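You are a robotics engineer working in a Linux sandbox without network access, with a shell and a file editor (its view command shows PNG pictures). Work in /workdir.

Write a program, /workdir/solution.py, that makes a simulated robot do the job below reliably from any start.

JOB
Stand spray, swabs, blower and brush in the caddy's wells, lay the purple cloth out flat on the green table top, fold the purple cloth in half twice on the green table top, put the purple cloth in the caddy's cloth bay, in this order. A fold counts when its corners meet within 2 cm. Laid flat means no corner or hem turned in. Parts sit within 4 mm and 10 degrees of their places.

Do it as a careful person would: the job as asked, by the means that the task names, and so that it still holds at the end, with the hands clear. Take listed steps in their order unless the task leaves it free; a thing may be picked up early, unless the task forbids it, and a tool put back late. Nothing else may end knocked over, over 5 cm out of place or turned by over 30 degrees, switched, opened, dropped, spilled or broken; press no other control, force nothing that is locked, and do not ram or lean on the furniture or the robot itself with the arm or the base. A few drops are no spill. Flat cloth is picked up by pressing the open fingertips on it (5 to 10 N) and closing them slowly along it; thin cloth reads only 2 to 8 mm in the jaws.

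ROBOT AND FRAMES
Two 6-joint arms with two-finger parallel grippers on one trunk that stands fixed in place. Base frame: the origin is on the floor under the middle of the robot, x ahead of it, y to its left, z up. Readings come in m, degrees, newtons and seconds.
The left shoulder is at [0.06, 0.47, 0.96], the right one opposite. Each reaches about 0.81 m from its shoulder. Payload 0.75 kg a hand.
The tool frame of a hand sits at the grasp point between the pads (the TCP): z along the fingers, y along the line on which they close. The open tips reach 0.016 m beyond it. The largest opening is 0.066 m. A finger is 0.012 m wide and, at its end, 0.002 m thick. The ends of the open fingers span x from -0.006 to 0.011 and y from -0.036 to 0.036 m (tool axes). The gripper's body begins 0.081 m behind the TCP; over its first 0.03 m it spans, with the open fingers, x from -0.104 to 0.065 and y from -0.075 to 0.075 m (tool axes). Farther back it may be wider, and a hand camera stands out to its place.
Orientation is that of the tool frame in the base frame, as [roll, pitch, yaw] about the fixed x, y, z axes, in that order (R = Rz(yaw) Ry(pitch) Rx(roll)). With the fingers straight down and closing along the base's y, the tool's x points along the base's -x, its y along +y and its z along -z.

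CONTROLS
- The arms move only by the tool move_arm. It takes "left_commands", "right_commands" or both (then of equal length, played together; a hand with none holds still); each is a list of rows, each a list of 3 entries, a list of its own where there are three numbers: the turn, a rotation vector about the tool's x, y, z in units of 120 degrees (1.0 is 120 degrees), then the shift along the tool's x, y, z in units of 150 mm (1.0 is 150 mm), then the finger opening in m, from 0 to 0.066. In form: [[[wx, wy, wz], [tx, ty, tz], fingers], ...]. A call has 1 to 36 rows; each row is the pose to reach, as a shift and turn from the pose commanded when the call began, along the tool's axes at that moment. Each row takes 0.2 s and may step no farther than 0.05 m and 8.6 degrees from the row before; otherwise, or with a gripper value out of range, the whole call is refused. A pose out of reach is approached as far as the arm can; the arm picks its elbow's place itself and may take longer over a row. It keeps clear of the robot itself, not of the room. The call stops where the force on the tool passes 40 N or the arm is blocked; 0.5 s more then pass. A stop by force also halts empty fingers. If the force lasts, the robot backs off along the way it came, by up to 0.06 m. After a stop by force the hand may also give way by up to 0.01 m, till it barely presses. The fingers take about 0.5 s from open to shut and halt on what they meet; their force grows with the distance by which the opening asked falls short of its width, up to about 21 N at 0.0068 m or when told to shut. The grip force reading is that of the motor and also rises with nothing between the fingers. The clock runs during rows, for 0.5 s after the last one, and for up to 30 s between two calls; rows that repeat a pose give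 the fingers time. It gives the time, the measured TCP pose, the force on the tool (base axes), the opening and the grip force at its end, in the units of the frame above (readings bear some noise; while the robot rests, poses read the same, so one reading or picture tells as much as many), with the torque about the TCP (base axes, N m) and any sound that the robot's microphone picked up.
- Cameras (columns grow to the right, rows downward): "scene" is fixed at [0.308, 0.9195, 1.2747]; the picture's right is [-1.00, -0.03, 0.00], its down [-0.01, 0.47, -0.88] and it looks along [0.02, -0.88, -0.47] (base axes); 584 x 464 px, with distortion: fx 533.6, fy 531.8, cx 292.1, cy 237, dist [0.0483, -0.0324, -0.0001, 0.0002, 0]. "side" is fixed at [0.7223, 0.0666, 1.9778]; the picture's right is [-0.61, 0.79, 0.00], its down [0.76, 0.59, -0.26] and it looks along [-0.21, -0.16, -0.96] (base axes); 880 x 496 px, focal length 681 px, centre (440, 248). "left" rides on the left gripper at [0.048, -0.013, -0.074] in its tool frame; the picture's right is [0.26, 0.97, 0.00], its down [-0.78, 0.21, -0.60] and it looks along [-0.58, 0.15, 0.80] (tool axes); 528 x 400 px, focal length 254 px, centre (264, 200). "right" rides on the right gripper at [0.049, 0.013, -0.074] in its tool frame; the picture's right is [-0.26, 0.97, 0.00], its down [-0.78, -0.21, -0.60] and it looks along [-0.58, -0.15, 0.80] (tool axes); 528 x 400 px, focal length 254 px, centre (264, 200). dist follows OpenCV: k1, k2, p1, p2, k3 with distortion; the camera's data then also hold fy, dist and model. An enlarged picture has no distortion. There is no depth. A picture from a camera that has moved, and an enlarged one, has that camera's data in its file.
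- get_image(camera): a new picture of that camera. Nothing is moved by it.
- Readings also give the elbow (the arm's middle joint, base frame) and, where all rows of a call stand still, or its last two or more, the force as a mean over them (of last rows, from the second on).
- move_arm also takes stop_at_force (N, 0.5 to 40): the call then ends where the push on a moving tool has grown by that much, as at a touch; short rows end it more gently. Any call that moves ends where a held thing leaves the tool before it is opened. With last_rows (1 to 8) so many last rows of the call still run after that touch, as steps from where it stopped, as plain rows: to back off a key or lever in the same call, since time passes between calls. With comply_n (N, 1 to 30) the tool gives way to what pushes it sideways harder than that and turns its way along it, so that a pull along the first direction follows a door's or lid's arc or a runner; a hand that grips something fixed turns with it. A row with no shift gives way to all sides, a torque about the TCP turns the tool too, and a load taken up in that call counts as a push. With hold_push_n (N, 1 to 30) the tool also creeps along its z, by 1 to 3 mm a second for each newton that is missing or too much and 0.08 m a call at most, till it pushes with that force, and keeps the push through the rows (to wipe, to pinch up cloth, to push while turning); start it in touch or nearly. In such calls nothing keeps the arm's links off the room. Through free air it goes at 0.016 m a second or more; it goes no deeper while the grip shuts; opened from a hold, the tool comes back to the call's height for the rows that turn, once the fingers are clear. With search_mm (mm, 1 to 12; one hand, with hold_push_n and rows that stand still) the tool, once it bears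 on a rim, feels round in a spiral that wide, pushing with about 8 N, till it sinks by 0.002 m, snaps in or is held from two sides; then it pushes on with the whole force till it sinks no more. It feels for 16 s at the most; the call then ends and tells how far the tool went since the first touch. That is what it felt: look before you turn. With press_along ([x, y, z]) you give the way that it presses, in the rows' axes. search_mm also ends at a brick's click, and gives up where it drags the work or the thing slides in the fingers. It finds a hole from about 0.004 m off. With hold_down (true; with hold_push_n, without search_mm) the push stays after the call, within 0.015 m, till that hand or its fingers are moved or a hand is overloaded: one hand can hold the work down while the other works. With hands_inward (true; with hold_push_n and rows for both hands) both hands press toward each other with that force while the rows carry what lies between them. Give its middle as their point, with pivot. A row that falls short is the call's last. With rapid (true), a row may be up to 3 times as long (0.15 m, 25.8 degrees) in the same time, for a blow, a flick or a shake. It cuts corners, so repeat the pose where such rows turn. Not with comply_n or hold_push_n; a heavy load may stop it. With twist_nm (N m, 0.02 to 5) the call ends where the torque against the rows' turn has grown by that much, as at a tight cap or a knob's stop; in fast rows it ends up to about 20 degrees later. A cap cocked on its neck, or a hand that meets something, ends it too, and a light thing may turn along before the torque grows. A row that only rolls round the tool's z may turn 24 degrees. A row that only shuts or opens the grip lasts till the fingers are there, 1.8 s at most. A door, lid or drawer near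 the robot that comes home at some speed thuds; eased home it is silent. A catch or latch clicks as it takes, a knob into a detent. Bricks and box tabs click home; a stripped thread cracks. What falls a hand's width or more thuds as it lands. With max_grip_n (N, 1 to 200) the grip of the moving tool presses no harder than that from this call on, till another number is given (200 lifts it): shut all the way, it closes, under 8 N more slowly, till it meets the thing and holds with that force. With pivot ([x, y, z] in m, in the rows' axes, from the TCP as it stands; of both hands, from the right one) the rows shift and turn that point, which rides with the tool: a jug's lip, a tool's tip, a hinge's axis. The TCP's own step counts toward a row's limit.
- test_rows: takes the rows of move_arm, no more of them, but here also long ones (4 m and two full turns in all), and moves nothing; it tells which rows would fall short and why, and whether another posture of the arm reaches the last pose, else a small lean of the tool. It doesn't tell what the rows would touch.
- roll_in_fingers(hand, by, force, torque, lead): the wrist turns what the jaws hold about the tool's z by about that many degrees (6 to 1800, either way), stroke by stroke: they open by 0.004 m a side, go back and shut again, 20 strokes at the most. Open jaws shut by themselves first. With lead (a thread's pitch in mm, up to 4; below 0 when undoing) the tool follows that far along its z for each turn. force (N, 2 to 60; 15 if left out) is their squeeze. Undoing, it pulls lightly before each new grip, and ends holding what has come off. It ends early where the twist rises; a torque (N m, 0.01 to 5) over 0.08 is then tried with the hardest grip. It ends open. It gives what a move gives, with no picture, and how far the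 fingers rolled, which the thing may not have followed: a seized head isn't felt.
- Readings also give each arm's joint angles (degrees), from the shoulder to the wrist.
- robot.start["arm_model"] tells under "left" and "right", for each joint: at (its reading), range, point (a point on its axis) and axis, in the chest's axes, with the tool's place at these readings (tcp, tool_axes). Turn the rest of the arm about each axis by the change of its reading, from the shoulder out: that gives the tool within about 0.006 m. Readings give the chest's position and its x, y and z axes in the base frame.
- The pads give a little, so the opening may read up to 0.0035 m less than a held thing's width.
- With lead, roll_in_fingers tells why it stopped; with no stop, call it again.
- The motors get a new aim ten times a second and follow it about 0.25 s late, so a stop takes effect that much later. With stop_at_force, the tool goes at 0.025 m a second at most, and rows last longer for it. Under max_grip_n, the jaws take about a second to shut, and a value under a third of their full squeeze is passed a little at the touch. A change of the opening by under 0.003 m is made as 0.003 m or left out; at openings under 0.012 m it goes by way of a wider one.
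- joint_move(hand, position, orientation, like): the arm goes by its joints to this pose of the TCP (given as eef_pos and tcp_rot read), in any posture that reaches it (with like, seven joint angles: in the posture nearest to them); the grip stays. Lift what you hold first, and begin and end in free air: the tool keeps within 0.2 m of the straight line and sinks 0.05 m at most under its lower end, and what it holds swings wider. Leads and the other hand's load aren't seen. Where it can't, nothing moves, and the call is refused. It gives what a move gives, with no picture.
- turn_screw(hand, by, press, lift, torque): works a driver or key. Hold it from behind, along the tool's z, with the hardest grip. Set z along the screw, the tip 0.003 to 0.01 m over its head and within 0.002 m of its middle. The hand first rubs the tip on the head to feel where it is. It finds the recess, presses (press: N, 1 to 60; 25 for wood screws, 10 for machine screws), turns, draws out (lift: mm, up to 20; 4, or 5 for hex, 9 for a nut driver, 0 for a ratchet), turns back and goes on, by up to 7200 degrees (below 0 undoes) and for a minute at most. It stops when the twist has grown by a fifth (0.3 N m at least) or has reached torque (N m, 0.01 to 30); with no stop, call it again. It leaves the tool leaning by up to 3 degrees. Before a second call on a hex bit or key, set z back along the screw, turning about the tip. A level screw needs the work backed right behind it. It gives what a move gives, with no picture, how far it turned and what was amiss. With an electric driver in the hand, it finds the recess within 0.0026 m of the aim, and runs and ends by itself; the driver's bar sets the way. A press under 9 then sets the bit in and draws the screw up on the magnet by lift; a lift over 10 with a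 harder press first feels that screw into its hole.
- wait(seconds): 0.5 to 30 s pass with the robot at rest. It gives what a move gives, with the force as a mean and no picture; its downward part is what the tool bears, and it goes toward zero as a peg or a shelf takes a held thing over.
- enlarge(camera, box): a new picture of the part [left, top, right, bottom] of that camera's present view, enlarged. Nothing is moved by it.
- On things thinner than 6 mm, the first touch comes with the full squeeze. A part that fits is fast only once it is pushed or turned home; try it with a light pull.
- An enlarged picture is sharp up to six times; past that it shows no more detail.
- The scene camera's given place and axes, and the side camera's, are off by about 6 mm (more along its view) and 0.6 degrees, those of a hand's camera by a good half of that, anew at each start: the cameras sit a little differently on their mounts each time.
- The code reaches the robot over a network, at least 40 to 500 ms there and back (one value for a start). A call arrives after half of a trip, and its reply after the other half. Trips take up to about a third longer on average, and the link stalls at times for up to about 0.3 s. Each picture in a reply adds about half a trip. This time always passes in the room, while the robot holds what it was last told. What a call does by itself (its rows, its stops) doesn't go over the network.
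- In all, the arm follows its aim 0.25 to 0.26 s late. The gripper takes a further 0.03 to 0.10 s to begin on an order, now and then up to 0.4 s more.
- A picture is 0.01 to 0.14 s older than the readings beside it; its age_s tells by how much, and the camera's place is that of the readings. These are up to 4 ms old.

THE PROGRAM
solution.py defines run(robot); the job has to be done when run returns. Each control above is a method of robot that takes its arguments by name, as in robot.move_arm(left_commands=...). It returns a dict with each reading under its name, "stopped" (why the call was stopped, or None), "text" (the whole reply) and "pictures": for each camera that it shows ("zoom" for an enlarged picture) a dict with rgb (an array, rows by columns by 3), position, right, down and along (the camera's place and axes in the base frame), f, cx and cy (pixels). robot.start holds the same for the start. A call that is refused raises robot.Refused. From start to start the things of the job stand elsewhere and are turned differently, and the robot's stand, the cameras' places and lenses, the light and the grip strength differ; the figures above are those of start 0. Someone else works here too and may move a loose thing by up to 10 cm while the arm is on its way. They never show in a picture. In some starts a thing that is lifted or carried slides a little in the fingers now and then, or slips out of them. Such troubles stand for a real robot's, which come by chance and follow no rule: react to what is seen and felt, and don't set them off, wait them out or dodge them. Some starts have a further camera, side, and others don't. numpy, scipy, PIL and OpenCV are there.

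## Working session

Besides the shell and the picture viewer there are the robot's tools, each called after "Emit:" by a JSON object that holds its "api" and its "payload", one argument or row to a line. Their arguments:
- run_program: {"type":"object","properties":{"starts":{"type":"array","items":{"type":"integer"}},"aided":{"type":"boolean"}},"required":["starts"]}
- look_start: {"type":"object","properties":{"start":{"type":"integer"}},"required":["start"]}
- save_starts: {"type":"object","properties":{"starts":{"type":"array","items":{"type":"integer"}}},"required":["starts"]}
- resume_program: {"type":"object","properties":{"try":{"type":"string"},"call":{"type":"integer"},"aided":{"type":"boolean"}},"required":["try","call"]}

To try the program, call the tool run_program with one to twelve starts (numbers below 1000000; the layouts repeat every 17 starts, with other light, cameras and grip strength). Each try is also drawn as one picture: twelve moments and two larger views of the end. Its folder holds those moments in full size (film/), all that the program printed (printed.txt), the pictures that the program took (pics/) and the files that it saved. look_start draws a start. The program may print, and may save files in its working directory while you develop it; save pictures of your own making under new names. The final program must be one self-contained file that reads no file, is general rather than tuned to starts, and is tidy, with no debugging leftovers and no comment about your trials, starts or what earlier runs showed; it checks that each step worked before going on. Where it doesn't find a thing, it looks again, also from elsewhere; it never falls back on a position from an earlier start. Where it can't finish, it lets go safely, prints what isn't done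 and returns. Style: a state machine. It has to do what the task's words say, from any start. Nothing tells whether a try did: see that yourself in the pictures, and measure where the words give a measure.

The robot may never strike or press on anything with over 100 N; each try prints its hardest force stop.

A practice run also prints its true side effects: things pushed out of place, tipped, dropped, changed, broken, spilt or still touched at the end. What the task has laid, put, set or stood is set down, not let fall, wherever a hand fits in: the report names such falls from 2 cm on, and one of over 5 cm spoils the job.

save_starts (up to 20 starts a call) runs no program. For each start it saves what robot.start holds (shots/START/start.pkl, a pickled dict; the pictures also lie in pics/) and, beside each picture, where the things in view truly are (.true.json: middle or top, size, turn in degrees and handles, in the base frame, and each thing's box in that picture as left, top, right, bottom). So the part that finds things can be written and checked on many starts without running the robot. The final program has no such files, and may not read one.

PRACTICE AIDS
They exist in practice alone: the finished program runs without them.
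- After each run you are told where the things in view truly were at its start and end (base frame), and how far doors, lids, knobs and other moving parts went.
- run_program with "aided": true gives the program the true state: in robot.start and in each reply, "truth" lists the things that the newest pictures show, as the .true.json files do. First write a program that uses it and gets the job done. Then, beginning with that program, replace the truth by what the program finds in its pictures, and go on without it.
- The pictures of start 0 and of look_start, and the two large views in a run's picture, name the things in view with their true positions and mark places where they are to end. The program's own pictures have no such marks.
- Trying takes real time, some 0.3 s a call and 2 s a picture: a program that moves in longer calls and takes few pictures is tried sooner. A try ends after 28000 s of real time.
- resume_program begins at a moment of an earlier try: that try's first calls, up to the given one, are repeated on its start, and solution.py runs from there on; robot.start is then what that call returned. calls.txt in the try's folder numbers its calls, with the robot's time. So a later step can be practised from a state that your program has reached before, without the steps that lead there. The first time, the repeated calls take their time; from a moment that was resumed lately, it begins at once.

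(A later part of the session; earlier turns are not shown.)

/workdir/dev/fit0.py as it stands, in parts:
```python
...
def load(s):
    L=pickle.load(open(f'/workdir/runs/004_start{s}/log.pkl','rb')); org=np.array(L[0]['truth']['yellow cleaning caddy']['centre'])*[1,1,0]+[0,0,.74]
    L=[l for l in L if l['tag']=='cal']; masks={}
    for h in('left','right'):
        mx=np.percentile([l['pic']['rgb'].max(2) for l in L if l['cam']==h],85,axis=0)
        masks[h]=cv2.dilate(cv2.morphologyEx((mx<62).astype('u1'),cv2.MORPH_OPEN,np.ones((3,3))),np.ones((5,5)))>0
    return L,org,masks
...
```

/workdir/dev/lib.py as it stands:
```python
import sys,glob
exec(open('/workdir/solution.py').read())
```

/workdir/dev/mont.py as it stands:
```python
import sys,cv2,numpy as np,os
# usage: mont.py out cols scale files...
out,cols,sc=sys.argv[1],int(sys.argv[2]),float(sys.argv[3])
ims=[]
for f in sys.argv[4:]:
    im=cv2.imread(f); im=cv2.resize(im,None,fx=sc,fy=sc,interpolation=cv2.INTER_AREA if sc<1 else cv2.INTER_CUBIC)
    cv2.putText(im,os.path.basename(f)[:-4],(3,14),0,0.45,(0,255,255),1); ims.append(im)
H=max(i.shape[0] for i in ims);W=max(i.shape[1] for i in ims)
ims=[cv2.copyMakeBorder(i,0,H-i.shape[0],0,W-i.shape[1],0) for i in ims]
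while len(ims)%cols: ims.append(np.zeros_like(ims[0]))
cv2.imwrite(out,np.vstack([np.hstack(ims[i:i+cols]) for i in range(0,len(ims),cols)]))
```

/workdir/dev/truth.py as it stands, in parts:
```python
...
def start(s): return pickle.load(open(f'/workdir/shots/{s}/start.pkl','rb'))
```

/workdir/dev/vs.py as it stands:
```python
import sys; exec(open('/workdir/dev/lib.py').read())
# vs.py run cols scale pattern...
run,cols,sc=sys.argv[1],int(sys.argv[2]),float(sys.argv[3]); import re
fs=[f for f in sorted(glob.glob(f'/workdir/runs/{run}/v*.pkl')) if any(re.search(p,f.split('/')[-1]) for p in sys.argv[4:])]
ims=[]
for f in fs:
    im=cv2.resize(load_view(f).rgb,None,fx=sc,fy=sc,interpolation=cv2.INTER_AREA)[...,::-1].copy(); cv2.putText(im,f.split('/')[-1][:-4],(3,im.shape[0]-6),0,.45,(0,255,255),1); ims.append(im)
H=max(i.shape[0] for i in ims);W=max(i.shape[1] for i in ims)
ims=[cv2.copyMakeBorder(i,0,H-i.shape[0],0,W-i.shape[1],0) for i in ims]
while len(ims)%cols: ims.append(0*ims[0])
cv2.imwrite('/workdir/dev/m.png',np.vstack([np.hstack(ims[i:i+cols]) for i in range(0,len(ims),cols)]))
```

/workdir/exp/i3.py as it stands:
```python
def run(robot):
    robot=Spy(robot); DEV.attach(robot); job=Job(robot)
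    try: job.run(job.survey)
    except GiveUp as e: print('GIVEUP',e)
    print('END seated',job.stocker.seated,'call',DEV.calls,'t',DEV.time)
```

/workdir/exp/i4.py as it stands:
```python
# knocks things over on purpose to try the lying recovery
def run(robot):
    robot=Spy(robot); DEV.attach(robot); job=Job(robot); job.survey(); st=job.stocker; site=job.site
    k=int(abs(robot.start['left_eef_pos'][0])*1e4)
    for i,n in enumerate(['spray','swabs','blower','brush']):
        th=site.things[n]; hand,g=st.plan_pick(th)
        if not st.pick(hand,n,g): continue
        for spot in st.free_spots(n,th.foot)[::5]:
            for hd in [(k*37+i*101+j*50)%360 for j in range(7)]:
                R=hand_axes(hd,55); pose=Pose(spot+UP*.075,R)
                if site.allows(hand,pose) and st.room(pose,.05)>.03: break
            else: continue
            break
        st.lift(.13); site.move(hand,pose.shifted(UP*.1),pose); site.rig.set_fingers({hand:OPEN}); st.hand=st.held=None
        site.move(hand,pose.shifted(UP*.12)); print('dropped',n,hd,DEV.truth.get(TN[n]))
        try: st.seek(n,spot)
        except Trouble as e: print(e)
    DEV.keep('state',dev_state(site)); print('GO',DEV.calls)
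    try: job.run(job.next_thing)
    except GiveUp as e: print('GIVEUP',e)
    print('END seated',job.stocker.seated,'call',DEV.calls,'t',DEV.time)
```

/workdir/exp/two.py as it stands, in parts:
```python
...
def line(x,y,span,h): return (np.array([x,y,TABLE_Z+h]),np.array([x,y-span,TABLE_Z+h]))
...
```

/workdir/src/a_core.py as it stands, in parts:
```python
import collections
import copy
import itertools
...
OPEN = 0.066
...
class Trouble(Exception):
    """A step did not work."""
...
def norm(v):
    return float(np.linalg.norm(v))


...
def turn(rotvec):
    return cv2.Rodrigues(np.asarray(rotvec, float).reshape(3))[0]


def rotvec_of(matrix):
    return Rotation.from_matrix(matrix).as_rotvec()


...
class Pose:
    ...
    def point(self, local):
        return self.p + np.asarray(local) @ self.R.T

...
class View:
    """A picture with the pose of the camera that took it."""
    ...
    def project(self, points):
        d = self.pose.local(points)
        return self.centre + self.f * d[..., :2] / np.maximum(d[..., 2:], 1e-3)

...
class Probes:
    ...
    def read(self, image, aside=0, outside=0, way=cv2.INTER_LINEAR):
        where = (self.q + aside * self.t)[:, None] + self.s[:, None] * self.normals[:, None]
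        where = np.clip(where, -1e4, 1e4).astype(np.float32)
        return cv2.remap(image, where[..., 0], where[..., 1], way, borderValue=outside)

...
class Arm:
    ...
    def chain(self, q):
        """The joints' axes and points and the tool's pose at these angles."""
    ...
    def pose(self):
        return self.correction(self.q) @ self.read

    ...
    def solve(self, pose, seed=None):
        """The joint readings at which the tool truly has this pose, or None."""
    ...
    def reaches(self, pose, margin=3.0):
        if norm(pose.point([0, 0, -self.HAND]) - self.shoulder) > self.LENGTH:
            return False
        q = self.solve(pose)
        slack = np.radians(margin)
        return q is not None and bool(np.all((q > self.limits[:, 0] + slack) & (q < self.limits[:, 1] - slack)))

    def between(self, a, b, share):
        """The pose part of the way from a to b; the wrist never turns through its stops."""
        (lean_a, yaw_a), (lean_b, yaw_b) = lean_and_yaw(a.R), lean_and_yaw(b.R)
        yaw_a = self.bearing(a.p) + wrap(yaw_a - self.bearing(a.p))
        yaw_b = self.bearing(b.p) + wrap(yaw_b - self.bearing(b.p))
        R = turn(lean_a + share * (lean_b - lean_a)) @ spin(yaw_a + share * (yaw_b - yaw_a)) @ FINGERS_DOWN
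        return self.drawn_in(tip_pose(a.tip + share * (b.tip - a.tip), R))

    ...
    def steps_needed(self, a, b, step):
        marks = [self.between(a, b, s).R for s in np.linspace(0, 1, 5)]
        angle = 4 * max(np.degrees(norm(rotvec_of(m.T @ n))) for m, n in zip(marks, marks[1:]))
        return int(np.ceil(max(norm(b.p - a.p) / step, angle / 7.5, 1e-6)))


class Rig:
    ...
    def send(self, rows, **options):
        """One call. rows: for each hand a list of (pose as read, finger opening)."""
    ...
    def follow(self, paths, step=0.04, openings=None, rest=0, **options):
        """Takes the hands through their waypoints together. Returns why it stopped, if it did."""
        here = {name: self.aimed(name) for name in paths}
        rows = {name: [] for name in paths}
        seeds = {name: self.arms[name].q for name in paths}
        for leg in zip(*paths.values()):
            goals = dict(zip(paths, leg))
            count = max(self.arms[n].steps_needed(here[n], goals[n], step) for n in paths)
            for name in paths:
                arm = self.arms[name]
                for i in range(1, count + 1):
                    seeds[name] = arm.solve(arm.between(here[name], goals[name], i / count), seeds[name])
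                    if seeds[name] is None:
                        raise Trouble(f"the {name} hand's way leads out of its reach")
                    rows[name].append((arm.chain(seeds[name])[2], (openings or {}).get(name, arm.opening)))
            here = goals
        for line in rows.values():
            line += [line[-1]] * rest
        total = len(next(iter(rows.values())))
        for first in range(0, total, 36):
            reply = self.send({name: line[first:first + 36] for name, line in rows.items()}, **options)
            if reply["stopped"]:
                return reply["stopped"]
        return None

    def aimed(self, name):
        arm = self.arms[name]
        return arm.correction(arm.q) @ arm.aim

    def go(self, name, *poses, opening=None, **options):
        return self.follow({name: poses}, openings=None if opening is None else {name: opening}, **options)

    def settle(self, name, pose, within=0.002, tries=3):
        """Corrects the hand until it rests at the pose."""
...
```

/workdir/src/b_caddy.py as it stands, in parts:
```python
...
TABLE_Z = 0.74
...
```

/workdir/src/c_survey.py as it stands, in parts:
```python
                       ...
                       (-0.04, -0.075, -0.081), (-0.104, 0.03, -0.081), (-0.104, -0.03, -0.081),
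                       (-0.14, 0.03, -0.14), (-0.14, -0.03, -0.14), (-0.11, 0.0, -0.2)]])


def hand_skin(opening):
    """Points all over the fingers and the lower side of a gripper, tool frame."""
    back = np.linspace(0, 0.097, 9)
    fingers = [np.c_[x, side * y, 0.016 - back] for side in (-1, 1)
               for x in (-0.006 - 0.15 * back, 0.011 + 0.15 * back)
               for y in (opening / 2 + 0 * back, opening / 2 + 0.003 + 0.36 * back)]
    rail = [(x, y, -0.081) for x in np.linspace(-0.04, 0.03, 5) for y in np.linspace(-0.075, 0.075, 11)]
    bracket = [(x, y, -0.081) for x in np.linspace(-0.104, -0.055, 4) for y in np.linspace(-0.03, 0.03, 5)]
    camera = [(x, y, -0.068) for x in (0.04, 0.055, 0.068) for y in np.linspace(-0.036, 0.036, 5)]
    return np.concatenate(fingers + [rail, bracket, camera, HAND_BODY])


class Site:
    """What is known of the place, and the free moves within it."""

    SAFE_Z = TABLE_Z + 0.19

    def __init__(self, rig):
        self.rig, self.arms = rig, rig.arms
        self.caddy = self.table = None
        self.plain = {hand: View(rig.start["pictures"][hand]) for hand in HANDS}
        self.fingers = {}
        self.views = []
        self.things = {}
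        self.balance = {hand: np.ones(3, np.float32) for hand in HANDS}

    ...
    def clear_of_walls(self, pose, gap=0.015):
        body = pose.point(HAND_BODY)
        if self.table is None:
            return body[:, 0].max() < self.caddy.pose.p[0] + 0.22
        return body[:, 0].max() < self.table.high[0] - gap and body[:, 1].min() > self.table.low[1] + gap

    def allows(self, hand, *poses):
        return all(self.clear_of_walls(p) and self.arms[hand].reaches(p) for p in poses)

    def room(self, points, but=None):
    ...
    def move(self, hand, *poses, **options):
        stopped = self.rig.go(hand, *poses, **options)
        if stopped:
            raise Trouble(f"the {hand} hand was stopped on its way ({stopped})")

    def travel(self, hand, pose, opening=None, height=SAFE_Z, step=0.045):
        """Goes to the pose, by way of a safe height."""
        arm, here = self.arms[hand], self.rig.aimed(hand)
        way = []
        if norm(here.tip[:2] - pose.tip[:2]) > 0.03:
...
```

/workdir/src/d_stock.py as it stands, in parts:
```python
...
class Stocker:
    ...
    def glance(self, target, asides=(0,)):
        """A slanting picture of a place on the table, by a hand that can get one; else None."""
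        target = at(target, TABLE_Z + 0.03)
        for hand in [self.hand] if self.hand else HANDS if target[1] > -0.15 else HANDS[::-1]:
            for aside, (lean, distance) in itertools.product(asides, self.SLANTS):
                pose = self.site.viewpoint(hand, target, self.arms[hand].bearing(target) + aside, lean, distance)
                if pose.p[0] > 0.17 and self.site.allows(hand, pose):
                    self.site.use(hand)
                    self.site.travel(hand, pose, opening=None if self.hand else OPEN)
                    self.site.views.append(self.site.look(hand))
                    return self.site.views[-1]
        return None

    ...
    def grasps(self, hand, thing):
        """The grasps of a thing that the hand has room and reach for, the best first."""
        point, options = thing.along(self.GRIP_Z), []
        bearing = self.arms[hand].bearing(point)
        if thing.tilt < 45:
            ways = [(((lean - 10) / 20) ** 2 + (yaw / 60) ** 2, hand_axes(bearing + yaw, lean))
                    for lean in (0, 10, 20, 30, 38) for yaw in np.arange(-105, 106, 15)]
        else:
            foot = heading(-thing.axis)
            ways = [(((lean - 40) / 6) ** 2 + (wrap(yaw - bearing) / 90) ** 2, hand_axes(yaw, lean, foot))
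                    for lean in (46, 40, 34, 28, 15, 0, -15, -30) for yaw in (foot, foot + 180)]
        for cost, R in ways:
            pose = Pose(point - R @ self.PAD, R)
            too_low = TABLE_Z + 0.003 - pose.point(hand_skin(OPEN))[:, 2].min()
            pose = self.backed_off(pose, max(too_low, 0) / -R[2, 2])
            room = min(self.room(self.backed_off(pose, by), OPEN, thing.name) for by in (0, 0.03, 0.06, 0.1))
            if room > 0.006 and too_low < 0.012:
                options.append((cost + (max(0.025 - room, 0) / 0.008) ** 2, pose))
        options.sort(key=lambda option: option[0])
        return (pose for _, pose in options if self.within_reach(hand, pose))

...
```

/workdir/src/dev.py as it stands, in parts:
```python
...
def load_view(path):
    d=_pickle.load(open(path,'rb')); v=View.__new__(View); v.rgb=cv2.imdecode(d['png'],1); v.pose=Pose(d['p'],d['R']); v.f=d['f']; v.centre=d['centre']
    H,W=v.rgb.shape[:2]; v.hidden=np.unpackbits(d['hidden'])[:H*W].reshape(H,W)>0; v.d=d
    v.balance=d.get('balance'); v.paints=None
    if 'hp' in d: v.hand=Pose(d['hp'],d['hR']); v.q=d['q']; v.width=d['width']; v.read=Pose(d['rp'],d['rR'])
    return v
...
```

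```bash
cd /workdir; grep -v -E "notice|held|seat [0-9]" runs/026_start5/printed.txt | cut -c1-210 | head -62; grep -E "dropped" runs/026_start8/printed.txt | cut -c1-220;  python3 dev/vs.py 026_start8 4 0.7 around; cp dev/m.png dev/m2.png; python3 dev/vs.py 026_start5 5 0.6 around
```

```text
calib 16 16 [0.5047 0.1883 0.0002]
calib miss [0.2308 0.2595 0.354  0.2054 0.2121 0.1452 0.2155 0.1784 0.1722 0.1446 0.1512 0.2198 0.1444 0.1521 0.2877 0.2016]
table [ 0.28  -0.652] [0.804 0.424]
   around (np.float64(0.32), array([ 2.6,  2.5, -2.2]))
   around (np.float64(0.35), array([-0.4,  0.7, -1.2]))
dropped spray 54 {'name': 'blue spray bottle', 'centre': [0.313, 0.325, 0.757], 'size': [0.034, 0.034, 0.1], 'yaw': -36.0, 'tilt': 90, 'foot_top_z': [0.736, 0.778]}
   seek [(np.float64(0.74), 85)] [(np.float64(0.85), 87)]
   around (np.float64(0.21), array([-2. ,  0.4, -1.6]))
   around (np.float64(0.23), array([3.3, 0.6, 0.3]))
dropped swabs 355 {'name': 'white swab pot', 'centre': [0.298, -0.026, 0.762], 'size': [0.046, 0.046, 0.074], 'yaw': 80.0, 'tilt': 90, 'foot_top_z': [0.734, 0.789]}
   seek [(np.float64(0.23), 84)] []
   seek [(np.float64(0.34), 93)] [(np.float64(0.46), 88)]
   around (np.float64(0.41), array([-2.7, -1.5, -1.3]))
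   around (np.float64(0.44), array([1.5, 0.1, 0.3]))
dropped blower 256 {'name': 'red dust blower', 'centre': [0.353, 0.232, 0.766], 'size': [0.049, 0.047, 0.108], 'yaw': -3.0, 'tilt': 76, 'foot_top_z': [0.721, 0.811]}
   seek [(np.float64(0.63), 74)] [(np.float64(0.6), 72)]
   around (np.float64(0.5), array([ 0.2, -0.6, -0.2]))
   around (np.float64(0.46), array([ 1.7, -0.4,  3.9]))
dropped brush 357 {'name': 'dusting brush', 'centre': [0.289, 0.062, 0.751], 'size': [0.029, 0.028, 0.106], 'yaw': 85.0, 'tilt': 90, 'foot_top_z': [0.732, 0.77]}
   seek [(np.float64(0.49), 86)] [(np.float64(0.71), 89)]
GO 131
next_thing None call 131 t 175.3
pick spray call 131 t 175.3
   grasp left yaw 53 lean 40
   around (np.float64(0.33), array([ 0.9, -0.8,  7.8]))
   around (np.float64(0.24), array([2.9, 0.3, 4.7]))
seat spray call 141 t 186.6
set_aside spray call 141 t 186.6
seek spray call 152 t 206.1
   seek [(np.float64(0.61), 0)] [(np.float64(0.57), 0)]
pick spray call 156 t 213.2
   grasp left yaw -26 lean 10
   around (np.float64(0.36), array([ 0.6, -1.3, -2.6]))
seat spray call 164 t 223.2
   pressed 22.9 -17.4 true [  1  -1 -18] 1
check_seat spray call 176 t 240.7
   seated? 0.54 [-0.3 -1.   2.1] 0.0 true [  0  -1 -18] 0
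next_thing spray call 177 t 240.7
pick swabs call 177 t 240.7
   grasp left yaw -10 lean 40
   around None
seek swabs call 182 t 249.3
   seek [(np.float64(0.3), 90)] [(np.float64(0.4), 89)]
pick swabs call 188 t 257.5
   grasp left yaw -10 lean 40
   around None
seek swabs call 193 t 264.9
   seek [(np.float64(0.25), 89)] [(np.float64(0.41), 89)]
pick swabs call 199 t 273.1
   grasp left yaw -10 lean 40
   around None
seek swabs call 204 t 280.2
   seek [(np.float64(0.28), 89)] [(np.float64(0.41), 89)]
pick swabs call 210 t 288.3
   grasp left yaw -10 lean 40
   around (np.float64(0.47), array([-0.5, -0.8, 69.3]))
   around (np.float64(0.45), array([-0.3, -0.2, 69.3]))
   around (np.float64(0.48), array([-0.1, -0.1, 69.1]))
trouble: the swabs is not in the hand
recover swabs call 219 t 297.7
seek swabs call 220 t 299.3
   seek [(np.float64(0.21), 100)] []
dropped spray 6 {'name': 'blue spray bottle', 'centre': [0.34, 0.209, 0.757], 'size': [0.034, 0.034, 0.1], 'yaw': -81.0, 'tilt': 90, 'foot_top_z': [0.733, 0.781]}
dropped swabs 207 {'name': 'white swab pot', 'centre': [0.359, 0.112, 0.763], 'size': [0.046, 0.046, 0.074], 'yaw': 107.0, 'tilt': 89, 'foot_top_z': [0.734, 0.791]}
dropped blower 208 {'name': 'red dust blower', 'centre': [0.407, 0.293, 0.766], 'size': [0.049, 0.047, 0.108], 'yaw': -58.0, 'tilt': 76, 'foot_top_z': [0.731, 0.801]}
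dropped brush 359 {'name': 'dusting brush', 'centre': [0.188, -0.01, 0.088], 'size': [0.029, 0.028, 0.106], 'yaw': 53.0, 'tilt': 49, 'foot_top_z': [0.038, 0.138]}
```

View /workdir/dev/m.png

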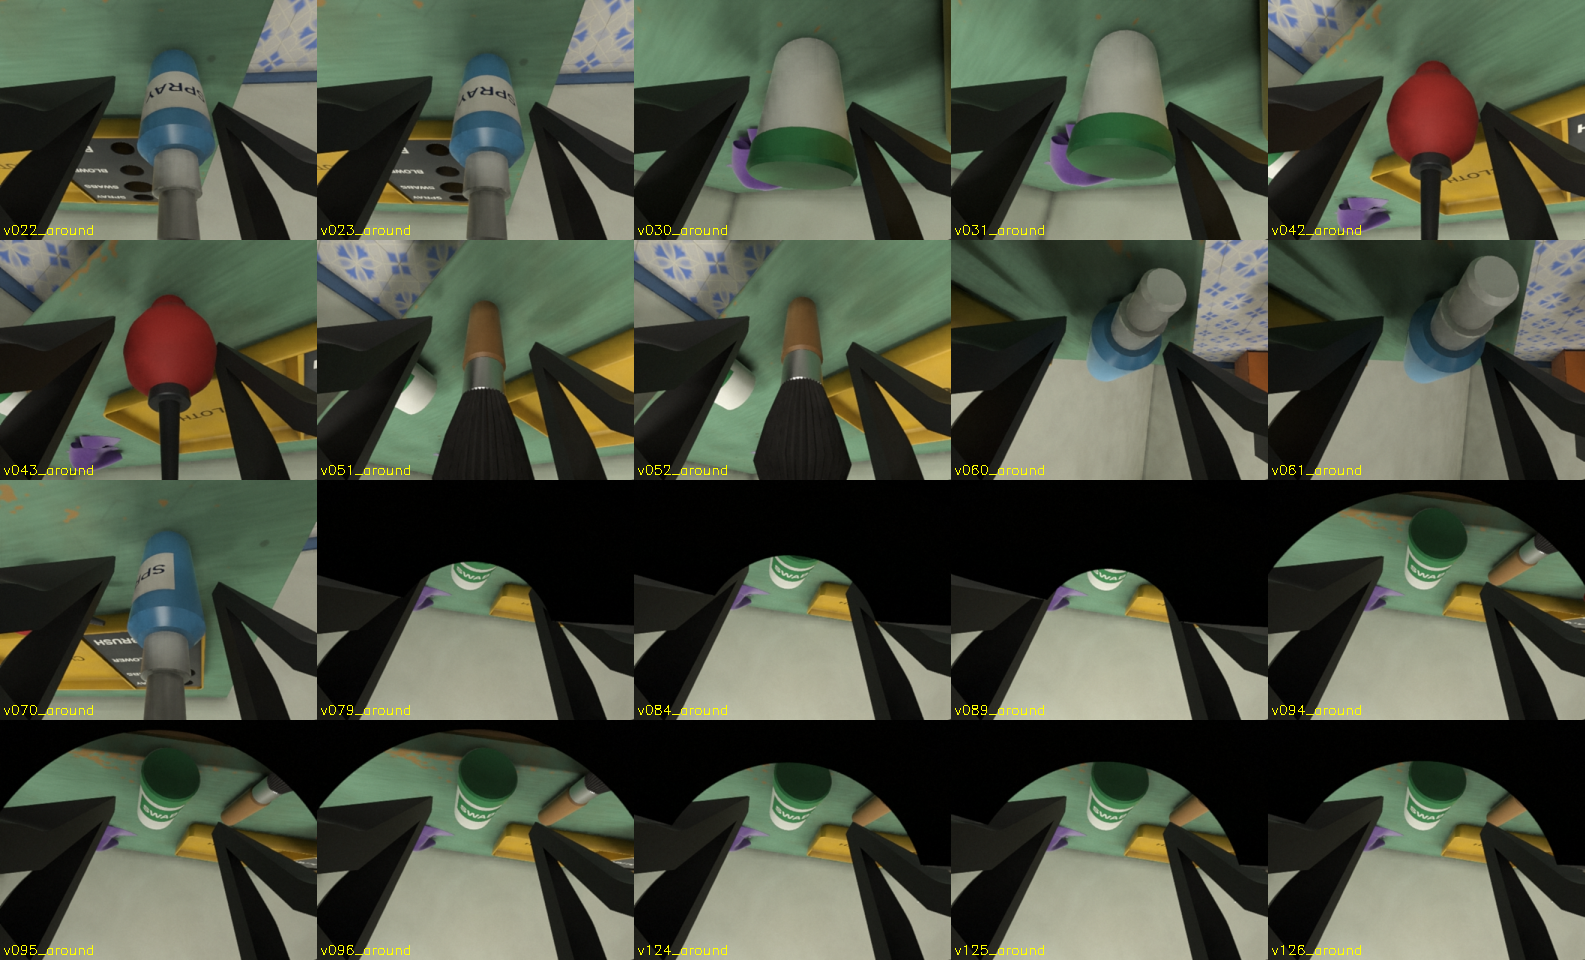

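```bash
cd /workdir; cat > dev/t.py <<'E'
exec(open('/workdir/dev/lib.py').read())
for f in sorted(glob.glob('/workdir/runs/026_start5/v*around.pkl'))[7:]+sorted(glob.glob('/workdir/runs/026_start8/v*around.pkl'))[-4:]:
    v=load_view(f); print(f[-28:],v.hand.p.round(3),v.pose.p.round(3),v.hand.R[:,2].round(2),np.degrees(v.q).round(), v.hand.point(hand_skin(.066))[:,2].min().round(3))
E
python3 dev/t.py; sed -n 188,196p runs/026_start5/calls.txt | cut -c1-400; sed -n 275,282p runs/026_start5/calls.txt | cut -c1-300
```

```text
s/026_start5/v052_around.pkl [0.321 0.065 0.788] [0.276 0.103 0.849] [ 0.08 -0.14 -0.99] [58. 34. 96. -3. 42. -2.] 0.77
s/026_start5/v060_around.pkl [0.315 0.325 0.763] [0.281 0.251 0.786] [ 0.39  0.52 -0.76] [ 56.  28. 131. -57.  50. 152.] 0.743
s/026_start5/v061_around.pkl [0.318 0.329 0.761] [0.284 0.255 0.784] [ 0.39  0.52 -0.76] [ 54.  29. 131. -57.  50. 151.] 0.741
s/026_start5/v070_around.pkl [0.342 0.335 0.782] [0.283 0.344 0.842] [ 0.15 -0.07 -0.99] [ 27.  13. 137.  -3.  21.  -2.] 0.764
s/026_start5/v079_around.pkl [ 0.246 -0.015  0.814] [ 0.164 -0.018  0.838] [ 0.63 -0.11 -0.77] [ 84.  39.  91. -55.  51. 105.] 0.794
s/026_start5/v084_around.pkl [ 0.246 -0.016  0.815] [ 0.165 -0.019  0.837] [ 0.64 -0.11 -0.76] [ 84.  39.  91. -56.  51. 105.] 0.795
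s/026_start5/v089_around.pkl [ 0.245 -0.017  0.814] [ 0.163 -0.019  0.838] [ 0.63 -0.12 -0.77] [ 84.  38.  91. -55.  51. 105.] 0.795
s/026_start5/v094_around.pkl [ 0.251 -0.018  0.814] [ 0.169 -0.021  0.838] [ 0.63 -0.11 -0.77] [ 83.  39.  90. -55.  51. 104.] 0.794
s/026_start5/v095_around.pkl [ 0.251 -0.019  0.814] [ 0.169 -0.021  0.838] [ 0.63 -0.11 -0.77] [ 83.  39.  90. -55.  51. 104.] 0.794
s/026_start5/v096_around.pkl [ 0.251 -0.019  0.814] [ 0.169 -0.021  0.838] [ 0.63 -0.11 -0.77] [ 83.  39.  90. -55.  51. 104.] 0.794
s/026_start5/v124_around.pkl [ 0.248 -0.017  0.814] [ 0.167 -0.021  0.838] [ 0.63 -0.11 -0.77] [ 83.  39.  90. -54.  51. 104.] 0.794
s/026_start5/v125_around.pkl [ 0.248 -0.018  0.814] [ 0.167 -0.021  0.838] [ 0.63 -0.11 -0.77] [ 83.  39.  90. -54.  51. 104.] 0.794
s/026_start5/v126_around.pkl [ 0.248 -0.018  0.814] [ 0.167 -0.021  0.838] [ 0.63 -0.11 -0.77] [ 83.  39.  90. -54.  51. 104.] 0.794
s/026_start8/v052_around.pkl [ 0.434 -0.13   0.788] [ 0.375 -0.059  0.818] [ 0.32 -0.52 -0.79] [56. 66. 40.  4. 38.  1.] 0.768
s/026_start8/v091_around.pkl [0.337 0.204 0.767] [0.247 0.178 0.792] [ 0.64  0.1  -0.76] [ 60.  30. 127. -74.  40. 142.] 0.747
s/026_start8/v095_around.pkl [0.34  0.204 0.766] [0.25  0.178 0.792] [ 0.64  0.09 -0.76] [ 59.  30. 127. -75.  40. 142.] 0.747
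s/026_start8/v102_around.pkl [0.337 0.205 0.767] [0.247 0.179 0.792] [ 0.64  0.1  -0.76] [ 60.  30. 127. -75.  40. 142.] 0.748
188 257.6 s get_image
189 260.5 s move_arm
190 260.6 s get_image
191 263.1 s move_arm
192 263.2 s get_image
193 264.9 s move_arm
194 267.7 s move_arm
195 267.8 s get_image
196 269.8 s move_arm
275 388.0 s move_arm
276 389.4 s move_arm
277 389.5 s get_image
278 391.1 s move_arm
279 392.5 s move_arm
280 392.6 s get_image
281 395.8 s move_arm
282 395.9 s get_image
```

View /workdir/runs/026_start5/film.png

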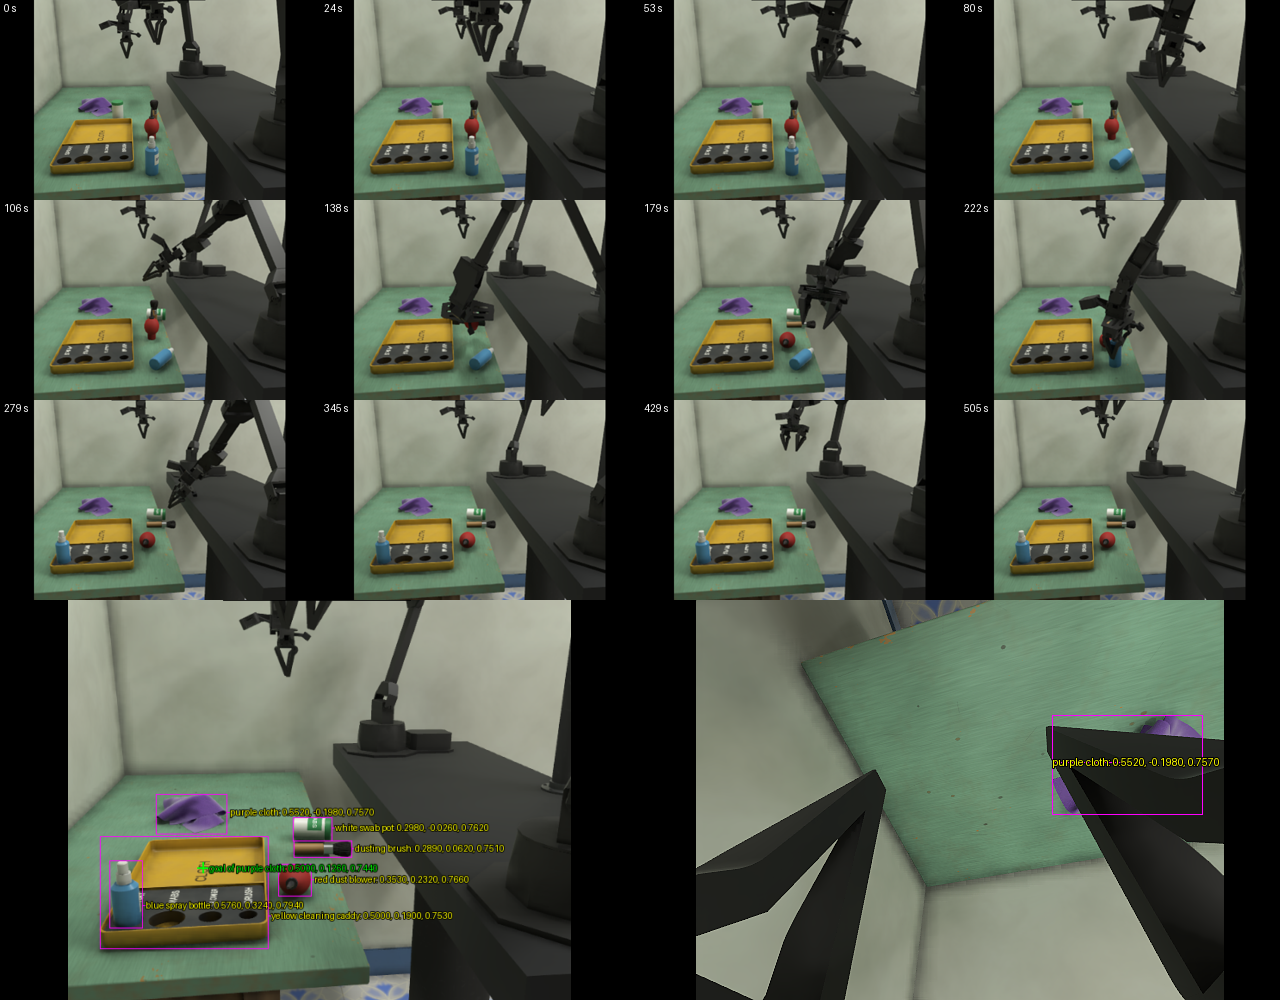

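View /workdir/dev/m2.png

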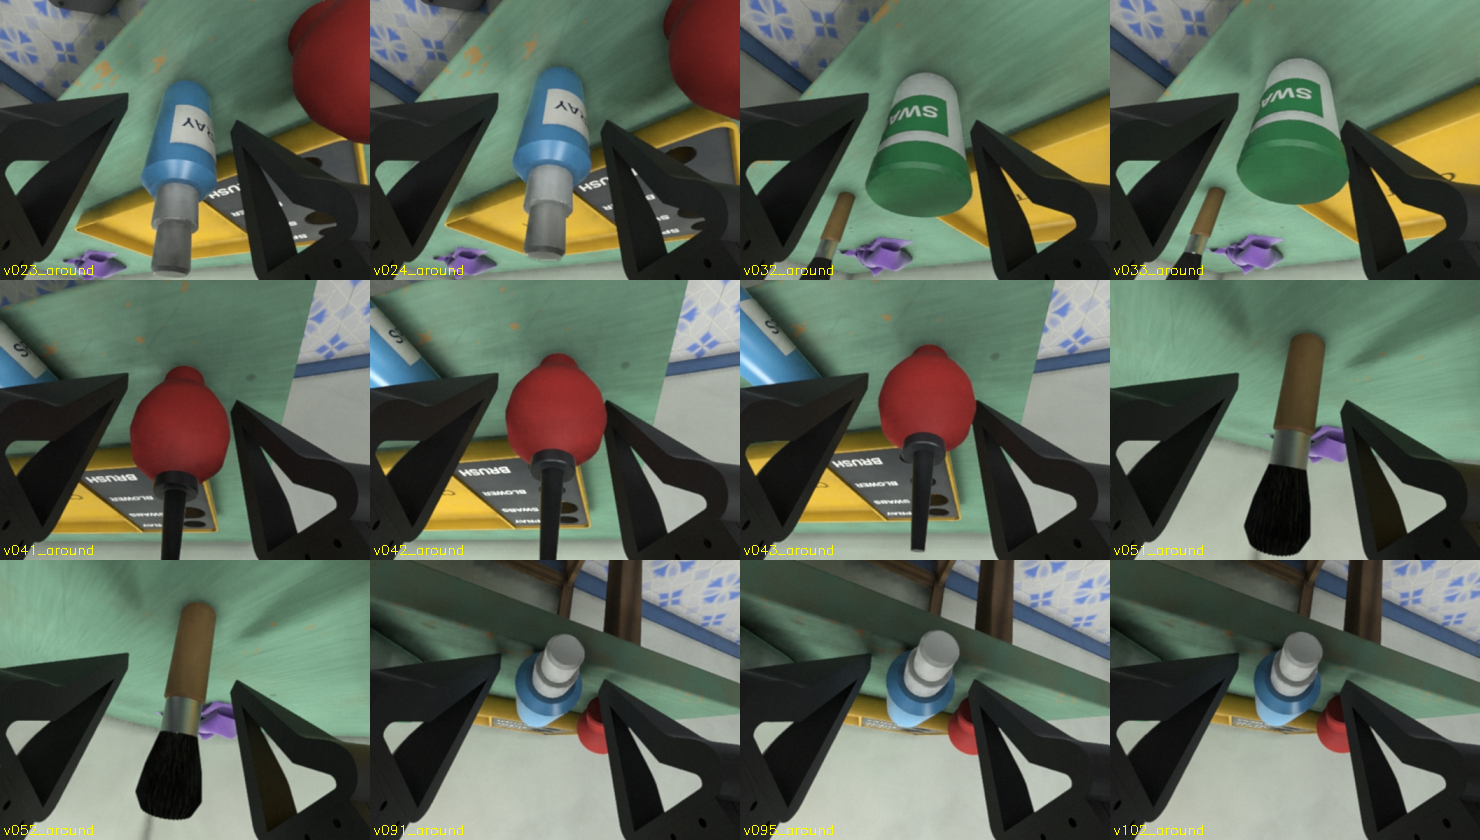

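```bash
cd /workdir; cat > dev/t.py <<'E'
exec(open('/workdir/dev/lib.py').read())
import pickle
for s in (0,5,8,14):
    st=pickle.load(open(f'shots/{s}/start.pkl','rb')); p=st['pictures']['scene']; v=View(p); im=v.rgb.copy()
    for x,c in ((.17,(255,0,0)),(.19,(0,255,0)),(.21,(0,0,255))):
        q=v.project(np.array([[x,-.65,.833],[x,.55,.833]])); cv2.line(im,tuple(q[0].astype(int)),tuple(q[1].astype(int)),c,1)
    if s==0: ims=[]
    ims.append(im)
cv2.imwrite('dev/m.png',np.vstack([np.hstack(ims[:2]),np.hstack(ims[2:])])[...,::-1])
E
python3 dev/t.py
```

```text
(no output)
```

View /workdir/dev/m.png

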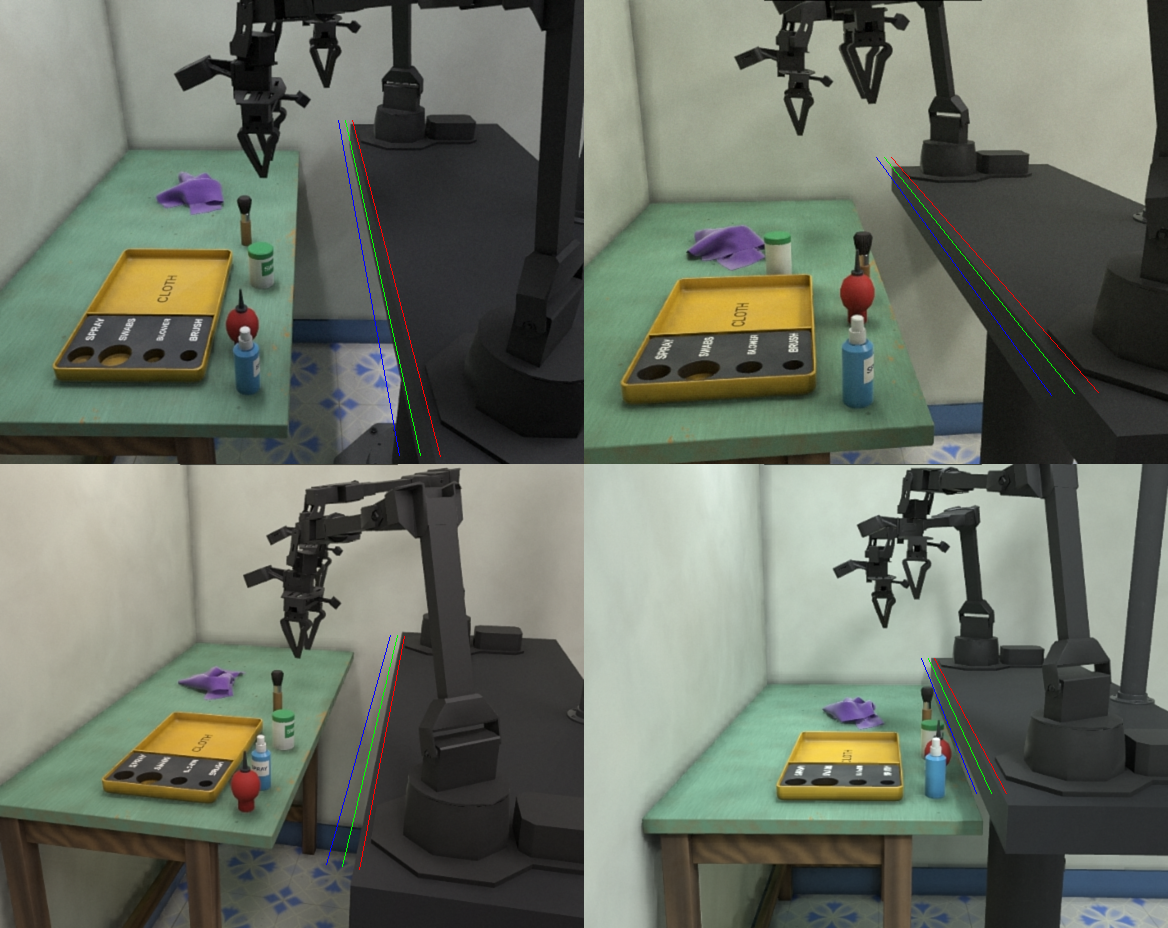

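```bash
cd /workdir; python3 - <<'E'
p='src/a_core.py'; s=open(p).read()
a=s.index("        here = {name: self.aimed(name) for name in paths}"); b=s.index("    def aimed(")
s=s[:a]+'''        here = {name: self.aimed(name) for name in paths}
        seeds = {name: self.arms[name].q for name in paths}
        marks = [{name: self.arms[name].aim for name in paths}]
        for leg in zip(*paths.values()):
            goals = dict(zip(paths, leg))
            count = max(self.arms[n].steps_needed(here[n], goals[n], step) for n in paths)
            for i in range(1, count + 1):
                for name in paths:
                    arm = self.arms[name]
                    seeds[name] = arm.solve(arm.between(here[name], goals[name], i / count), seeds[name])
                    if seeds[name] is None:
                        raise Trouble(f"the {name} hand's way leads out of its reach")
                marks += self.short_steps(marks[-1], {name: self.arms[name].chain(seeds[name])[2] for name in paths})
            here = goals
        marks = marks[1:] + marks[-1:] * rest
        for first in range(0, len(marks), 36):
            reply = self.send({name: [(mark[name], (openings or {}).get(name, self.arms[name].opening))
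                                      for mark in marks[first:first + 36]] for name in paths}, **options)
            if reply["stopped"]:
                return reply["stopped"]
        return None

    @staticmethod
    def short_steps(a, b):
        """Rows from the poses a to the poses b, none longer than a row may be."""
        turns = {name: rotvec_of(b[name].R @ a[name].R.T) for name in a}
        count = int(max(max(norm(b[name].p - a[name].p) / 0.049, norm(turns[name]) / 0.148) for name in a)) + 1
        return [{name: Pose(a[name].p + share * (b[name].p - a[name].p), turn(share * turns[name]) @ a[name].R)
                 for name in a} for share in np.arange(1, count + 1) / count]

'''+s[b:]
open(p,'w').write(s)
p='src/c_survey.py'; s=open(p).read()
s=s.replace('''    def allows(self, hand, *poses):
        return all(self.clear_of_walls(p) and self.arms[hand].reaches(p) for p in poses)
''','''    def clear_of_stand(self, pose, gap=0.01):
        body = pose.point(hand_skin(OPEN))
        return bool(np.all((body[:, 0] > self.STAND_X + gap) | (body[:, 2] > self.STAND_Z + gap)))

    def allows(self, hand, *poses):
        return all(self.clear_of_walls(p) and self.clear_of_stand(p) and self.arms[hand].reaches(p) for p in poses)
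''')
s=s.replace("    SAFE_Z = TABLE_Z + 0.19\n","    SAFE_Z = TABLE_Z + 0.19\n    STAND_X, STAND_Z = 0.18, 0.833      # the front and the top of the plate that the arms stand on\n")
s=s.replace("def hand_skin(opening):","@functools.lru_cache(64)\ndef hand_skin(opening):")
s=s.replace("(-0.14, 0.03, -0.14), (-0.14, -0.03, -0.14), (-0.11, 0.0, -0.2)]])","(-0.14, 0.03, -0.14), (-0.14, -0.03, -0.14), (-0.11, 0.0, -0.2), (0.04, 0.0, -0.14),\n                       (0.04, 0.0, -0.2)]])")
s=s.replace('''            raise Trouble(f"the {hand} hand was stopped on its way ({stopped})")
''','''            raise Trouble(f"the {hand} hand was stopped on its way ({stopped})")
        arm = self.arms[hand]
        if norm(arm.read.p - arm.aim.p) > 0.035:
            arm.aim = arm.read
            raise Trouble(f"the {hand} hand did not get where it was sent")
''')
open(p,'w').write(s)
p='src/d_stock.py'; s=open(p).read()
s=s.replace("if pose.p[0] > 0.17 and self.site.allows(hand, pose):","if pose.p[0] > 0.15 and self.site.allows(hand, pose):")
s=s.replace("too_low = TABLE_Z + 0.003 - pose.point","too_low = TABLE_Z + 0.005 - pose.point")
s=s.replace("if room > 0.006 and too_low < 0.012:","if room > 0.006 and too_low < 0.014:")
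open(p,'w').write(s)
E
sed -i 's/^import copy$/import copy\nimport functools/' src/a_core.py; python3 build.py exp/i3.py
```

```text
built 1797 lines
```

```bash
cd /workdir; cat exp/e12.py exp/e13.py; ls runs/021_start3/d*.png runs/022_start3/d*.png | xargs -n1 basename | tr '\n' ' '; python3 dev/mont.py dev/m.png 5 0.7 runs/021_start3/d*.png runs/022_start3/d*.png; cat runs/022_start3/printed.txt | cut -c1-200
```

```text
def run(robot):
    site=dev_site(robot); rig=site.rig; near=site.table.low[0]+.01; yl=-.04
    fp=scan(site,np.array([.47,-.2])); A=find(site,fp,1); B=find(site,fp,2)
    print(heading(A.inward),heading(B.inward))
    grab(site,'right',None,tag='r',pose=(B.inside(.014),hand_axes(heading(B.inward))),w=.03)
    rig.go('right',tip_pose([.38,-.36,TABLE_Z+.03],hand_axes(80)),step=.02)
    DEV.snap('moved'); T=tcorners(site); A.tip=A.tip+T[1,:2]-[.332,-.153]
    grab(site,'left',A,tag='l',want=-45,flip=False,w=.035)
    yaws=[-90,90]; span=.265; x=near+.33
    both(site,[line(.38,-.12,span-.02,.1),line(.47,-.07,span,.25),line(x-.04,yl,span,.33),line(x,yl,span,.33)],yaws); both_snap('hang')
    both(site,[line(x,yl,span,.29),line(x-.1,yl,span,.19),line(x-.2,yl,span,.09),line(x-.27,yl,span,.03),line(x-.3,yl,span,.008)],yaws); both_snap('laid')
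    release(site,HANDS,press=False,w=.05); site.park('left')
    fp=scan(site,np.array([.47,-.2]))
def run(robot):
    site=dev_site(robot); rig=site.rig; DEV.snap('s'); T=tcorners(site)[:,:2]
    a=T[3]+[-.03,.02]; R=hand_axes(20)
    site.travel('right',tip_pose(at(a,TABLE_Z+.04),R),opening=0); rig.go('right',tip_pose(at(a,TABLE_Z+.006),R)); rig.settle('right',tip_pose(at(a,TABLE_Z+.006),R))
    rig.go('right',tip_pose(at(a+[.11,-.07],TABLE_Z+.006),R),step=.015); rig.go('right',tip_pose(at(a+[.11,-.07],TABLE_Z+.06),R)); DEV.snap('wiped'); T=tcorners(site)[:,:2]
    a=T[0]+[-.015,-.015]; slide(site,'right',a,a+[.05,-.01]); DEV.snap('s0'); T=tcorners(site)[:,:2]
    a=T[3]+[-.015,.015]; slide(site,'right',a,a+[.03,-.01]); DEV.snap('s3'); T=tcorners(site)[:,:2]
    a=T[2]+[.012,.012]; slide(site,'right',a,a+[-.01,-.01]); DEV.snap('s2'); T=tcorners(site)[:,:2]
    a=T[1]+[.012,-.012]; slide(site,'right',a,a+[-.02,.015]); DEV.snap('s1')
    fp=scan(site,np.array([.47,-.17]))
d000_scan.png d001_r_pre.png d002_moved.png d003_l_pre.png d004_hang.png d005_hang.png d006_laid.png d007_laid.png d008_scan.png d000_s.png d001_wiped.png d002_s0.png d003_s3.png d004_s2.png d005_s1.png d006_scan.png   snap 0 s [[0.573, 0.013, 0.741], [0.323, -0.024, 0.741], [0.326, -0.327, 0.743], [0.558, -0.274, 0.762]] 0.84 0.764 {}
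  snap 1 wiped [[0.573, 0.012, 0.741], [0.323, -0.024, 0.741], [0.326, -0.327, 0.743], [0.574, -0.286, 0.77]] 0.84 0.77 {}
slide [ 0.556 -0.001] [ 50. -10.] did [ 3.  3. -3.] [47. -6.  0.] [-8.7 -4.9  6.5]
  snap 2 s0 [[0.624, 0.001, 0.741], [0.369, 0.006, 0.741], [0.295, -0.293, 0.75], [0.585, -0.296, 0.766]] 0.9 0.766 {}
slide [ 0.567 -0.279] [ 30. -10.] did [ 2.  1. -4.] [29. -4.  0.] [-10.9  -3.7   6.4]
  snap 3 s3 [[0.628, 0.006, 0.741], [0.373, -0.007, 0.741], [0.315, -0.31, 0.746], [0.601, -0.291, 0.769]] 0.92 0.769 {}
slide [ 0.324 -0.295] [-10. -10.] did [-0. -0. -5.] [-5. -5. -2.] [5.6 4.9 6.4]
  snap 4 s2 [[0.625, 0.001, 0.741], [0.373, -0.011, 0.741], [0.308, -0.316, 0.743], [0.598, -0.292, 0.769]] 0.92 0.769 {}
slide [ 0.383 -0.02 ] [-20.  15.] did [-0. -0. -6.] [-18.  14.  -0.] [-4.8 -9.2  4. ]
  snap 5 s1 [[0.607, 0.02, 0.741], [0.356, -0.002, 0.741], [0.302, -0.307, 0.743], [0.589, -0.275, 0.769]] 0.92 0.769 {}
scan area 1.02 False open 0.92 [[0.605, 0.022, 0.741], [0.354, 0.001, 0.741], [0.299, -0.304, 0.743], [0.586, -0.273, 0.769]]
     2 [ 0.304 -0.302] q0.72 a82 b1.8 c0.2 r0.7 u0.024 d4.9
     0 [0.608 0.021] q0.16 a106 b0.4 c1.0 r0.0 u0.092 d3.7
```

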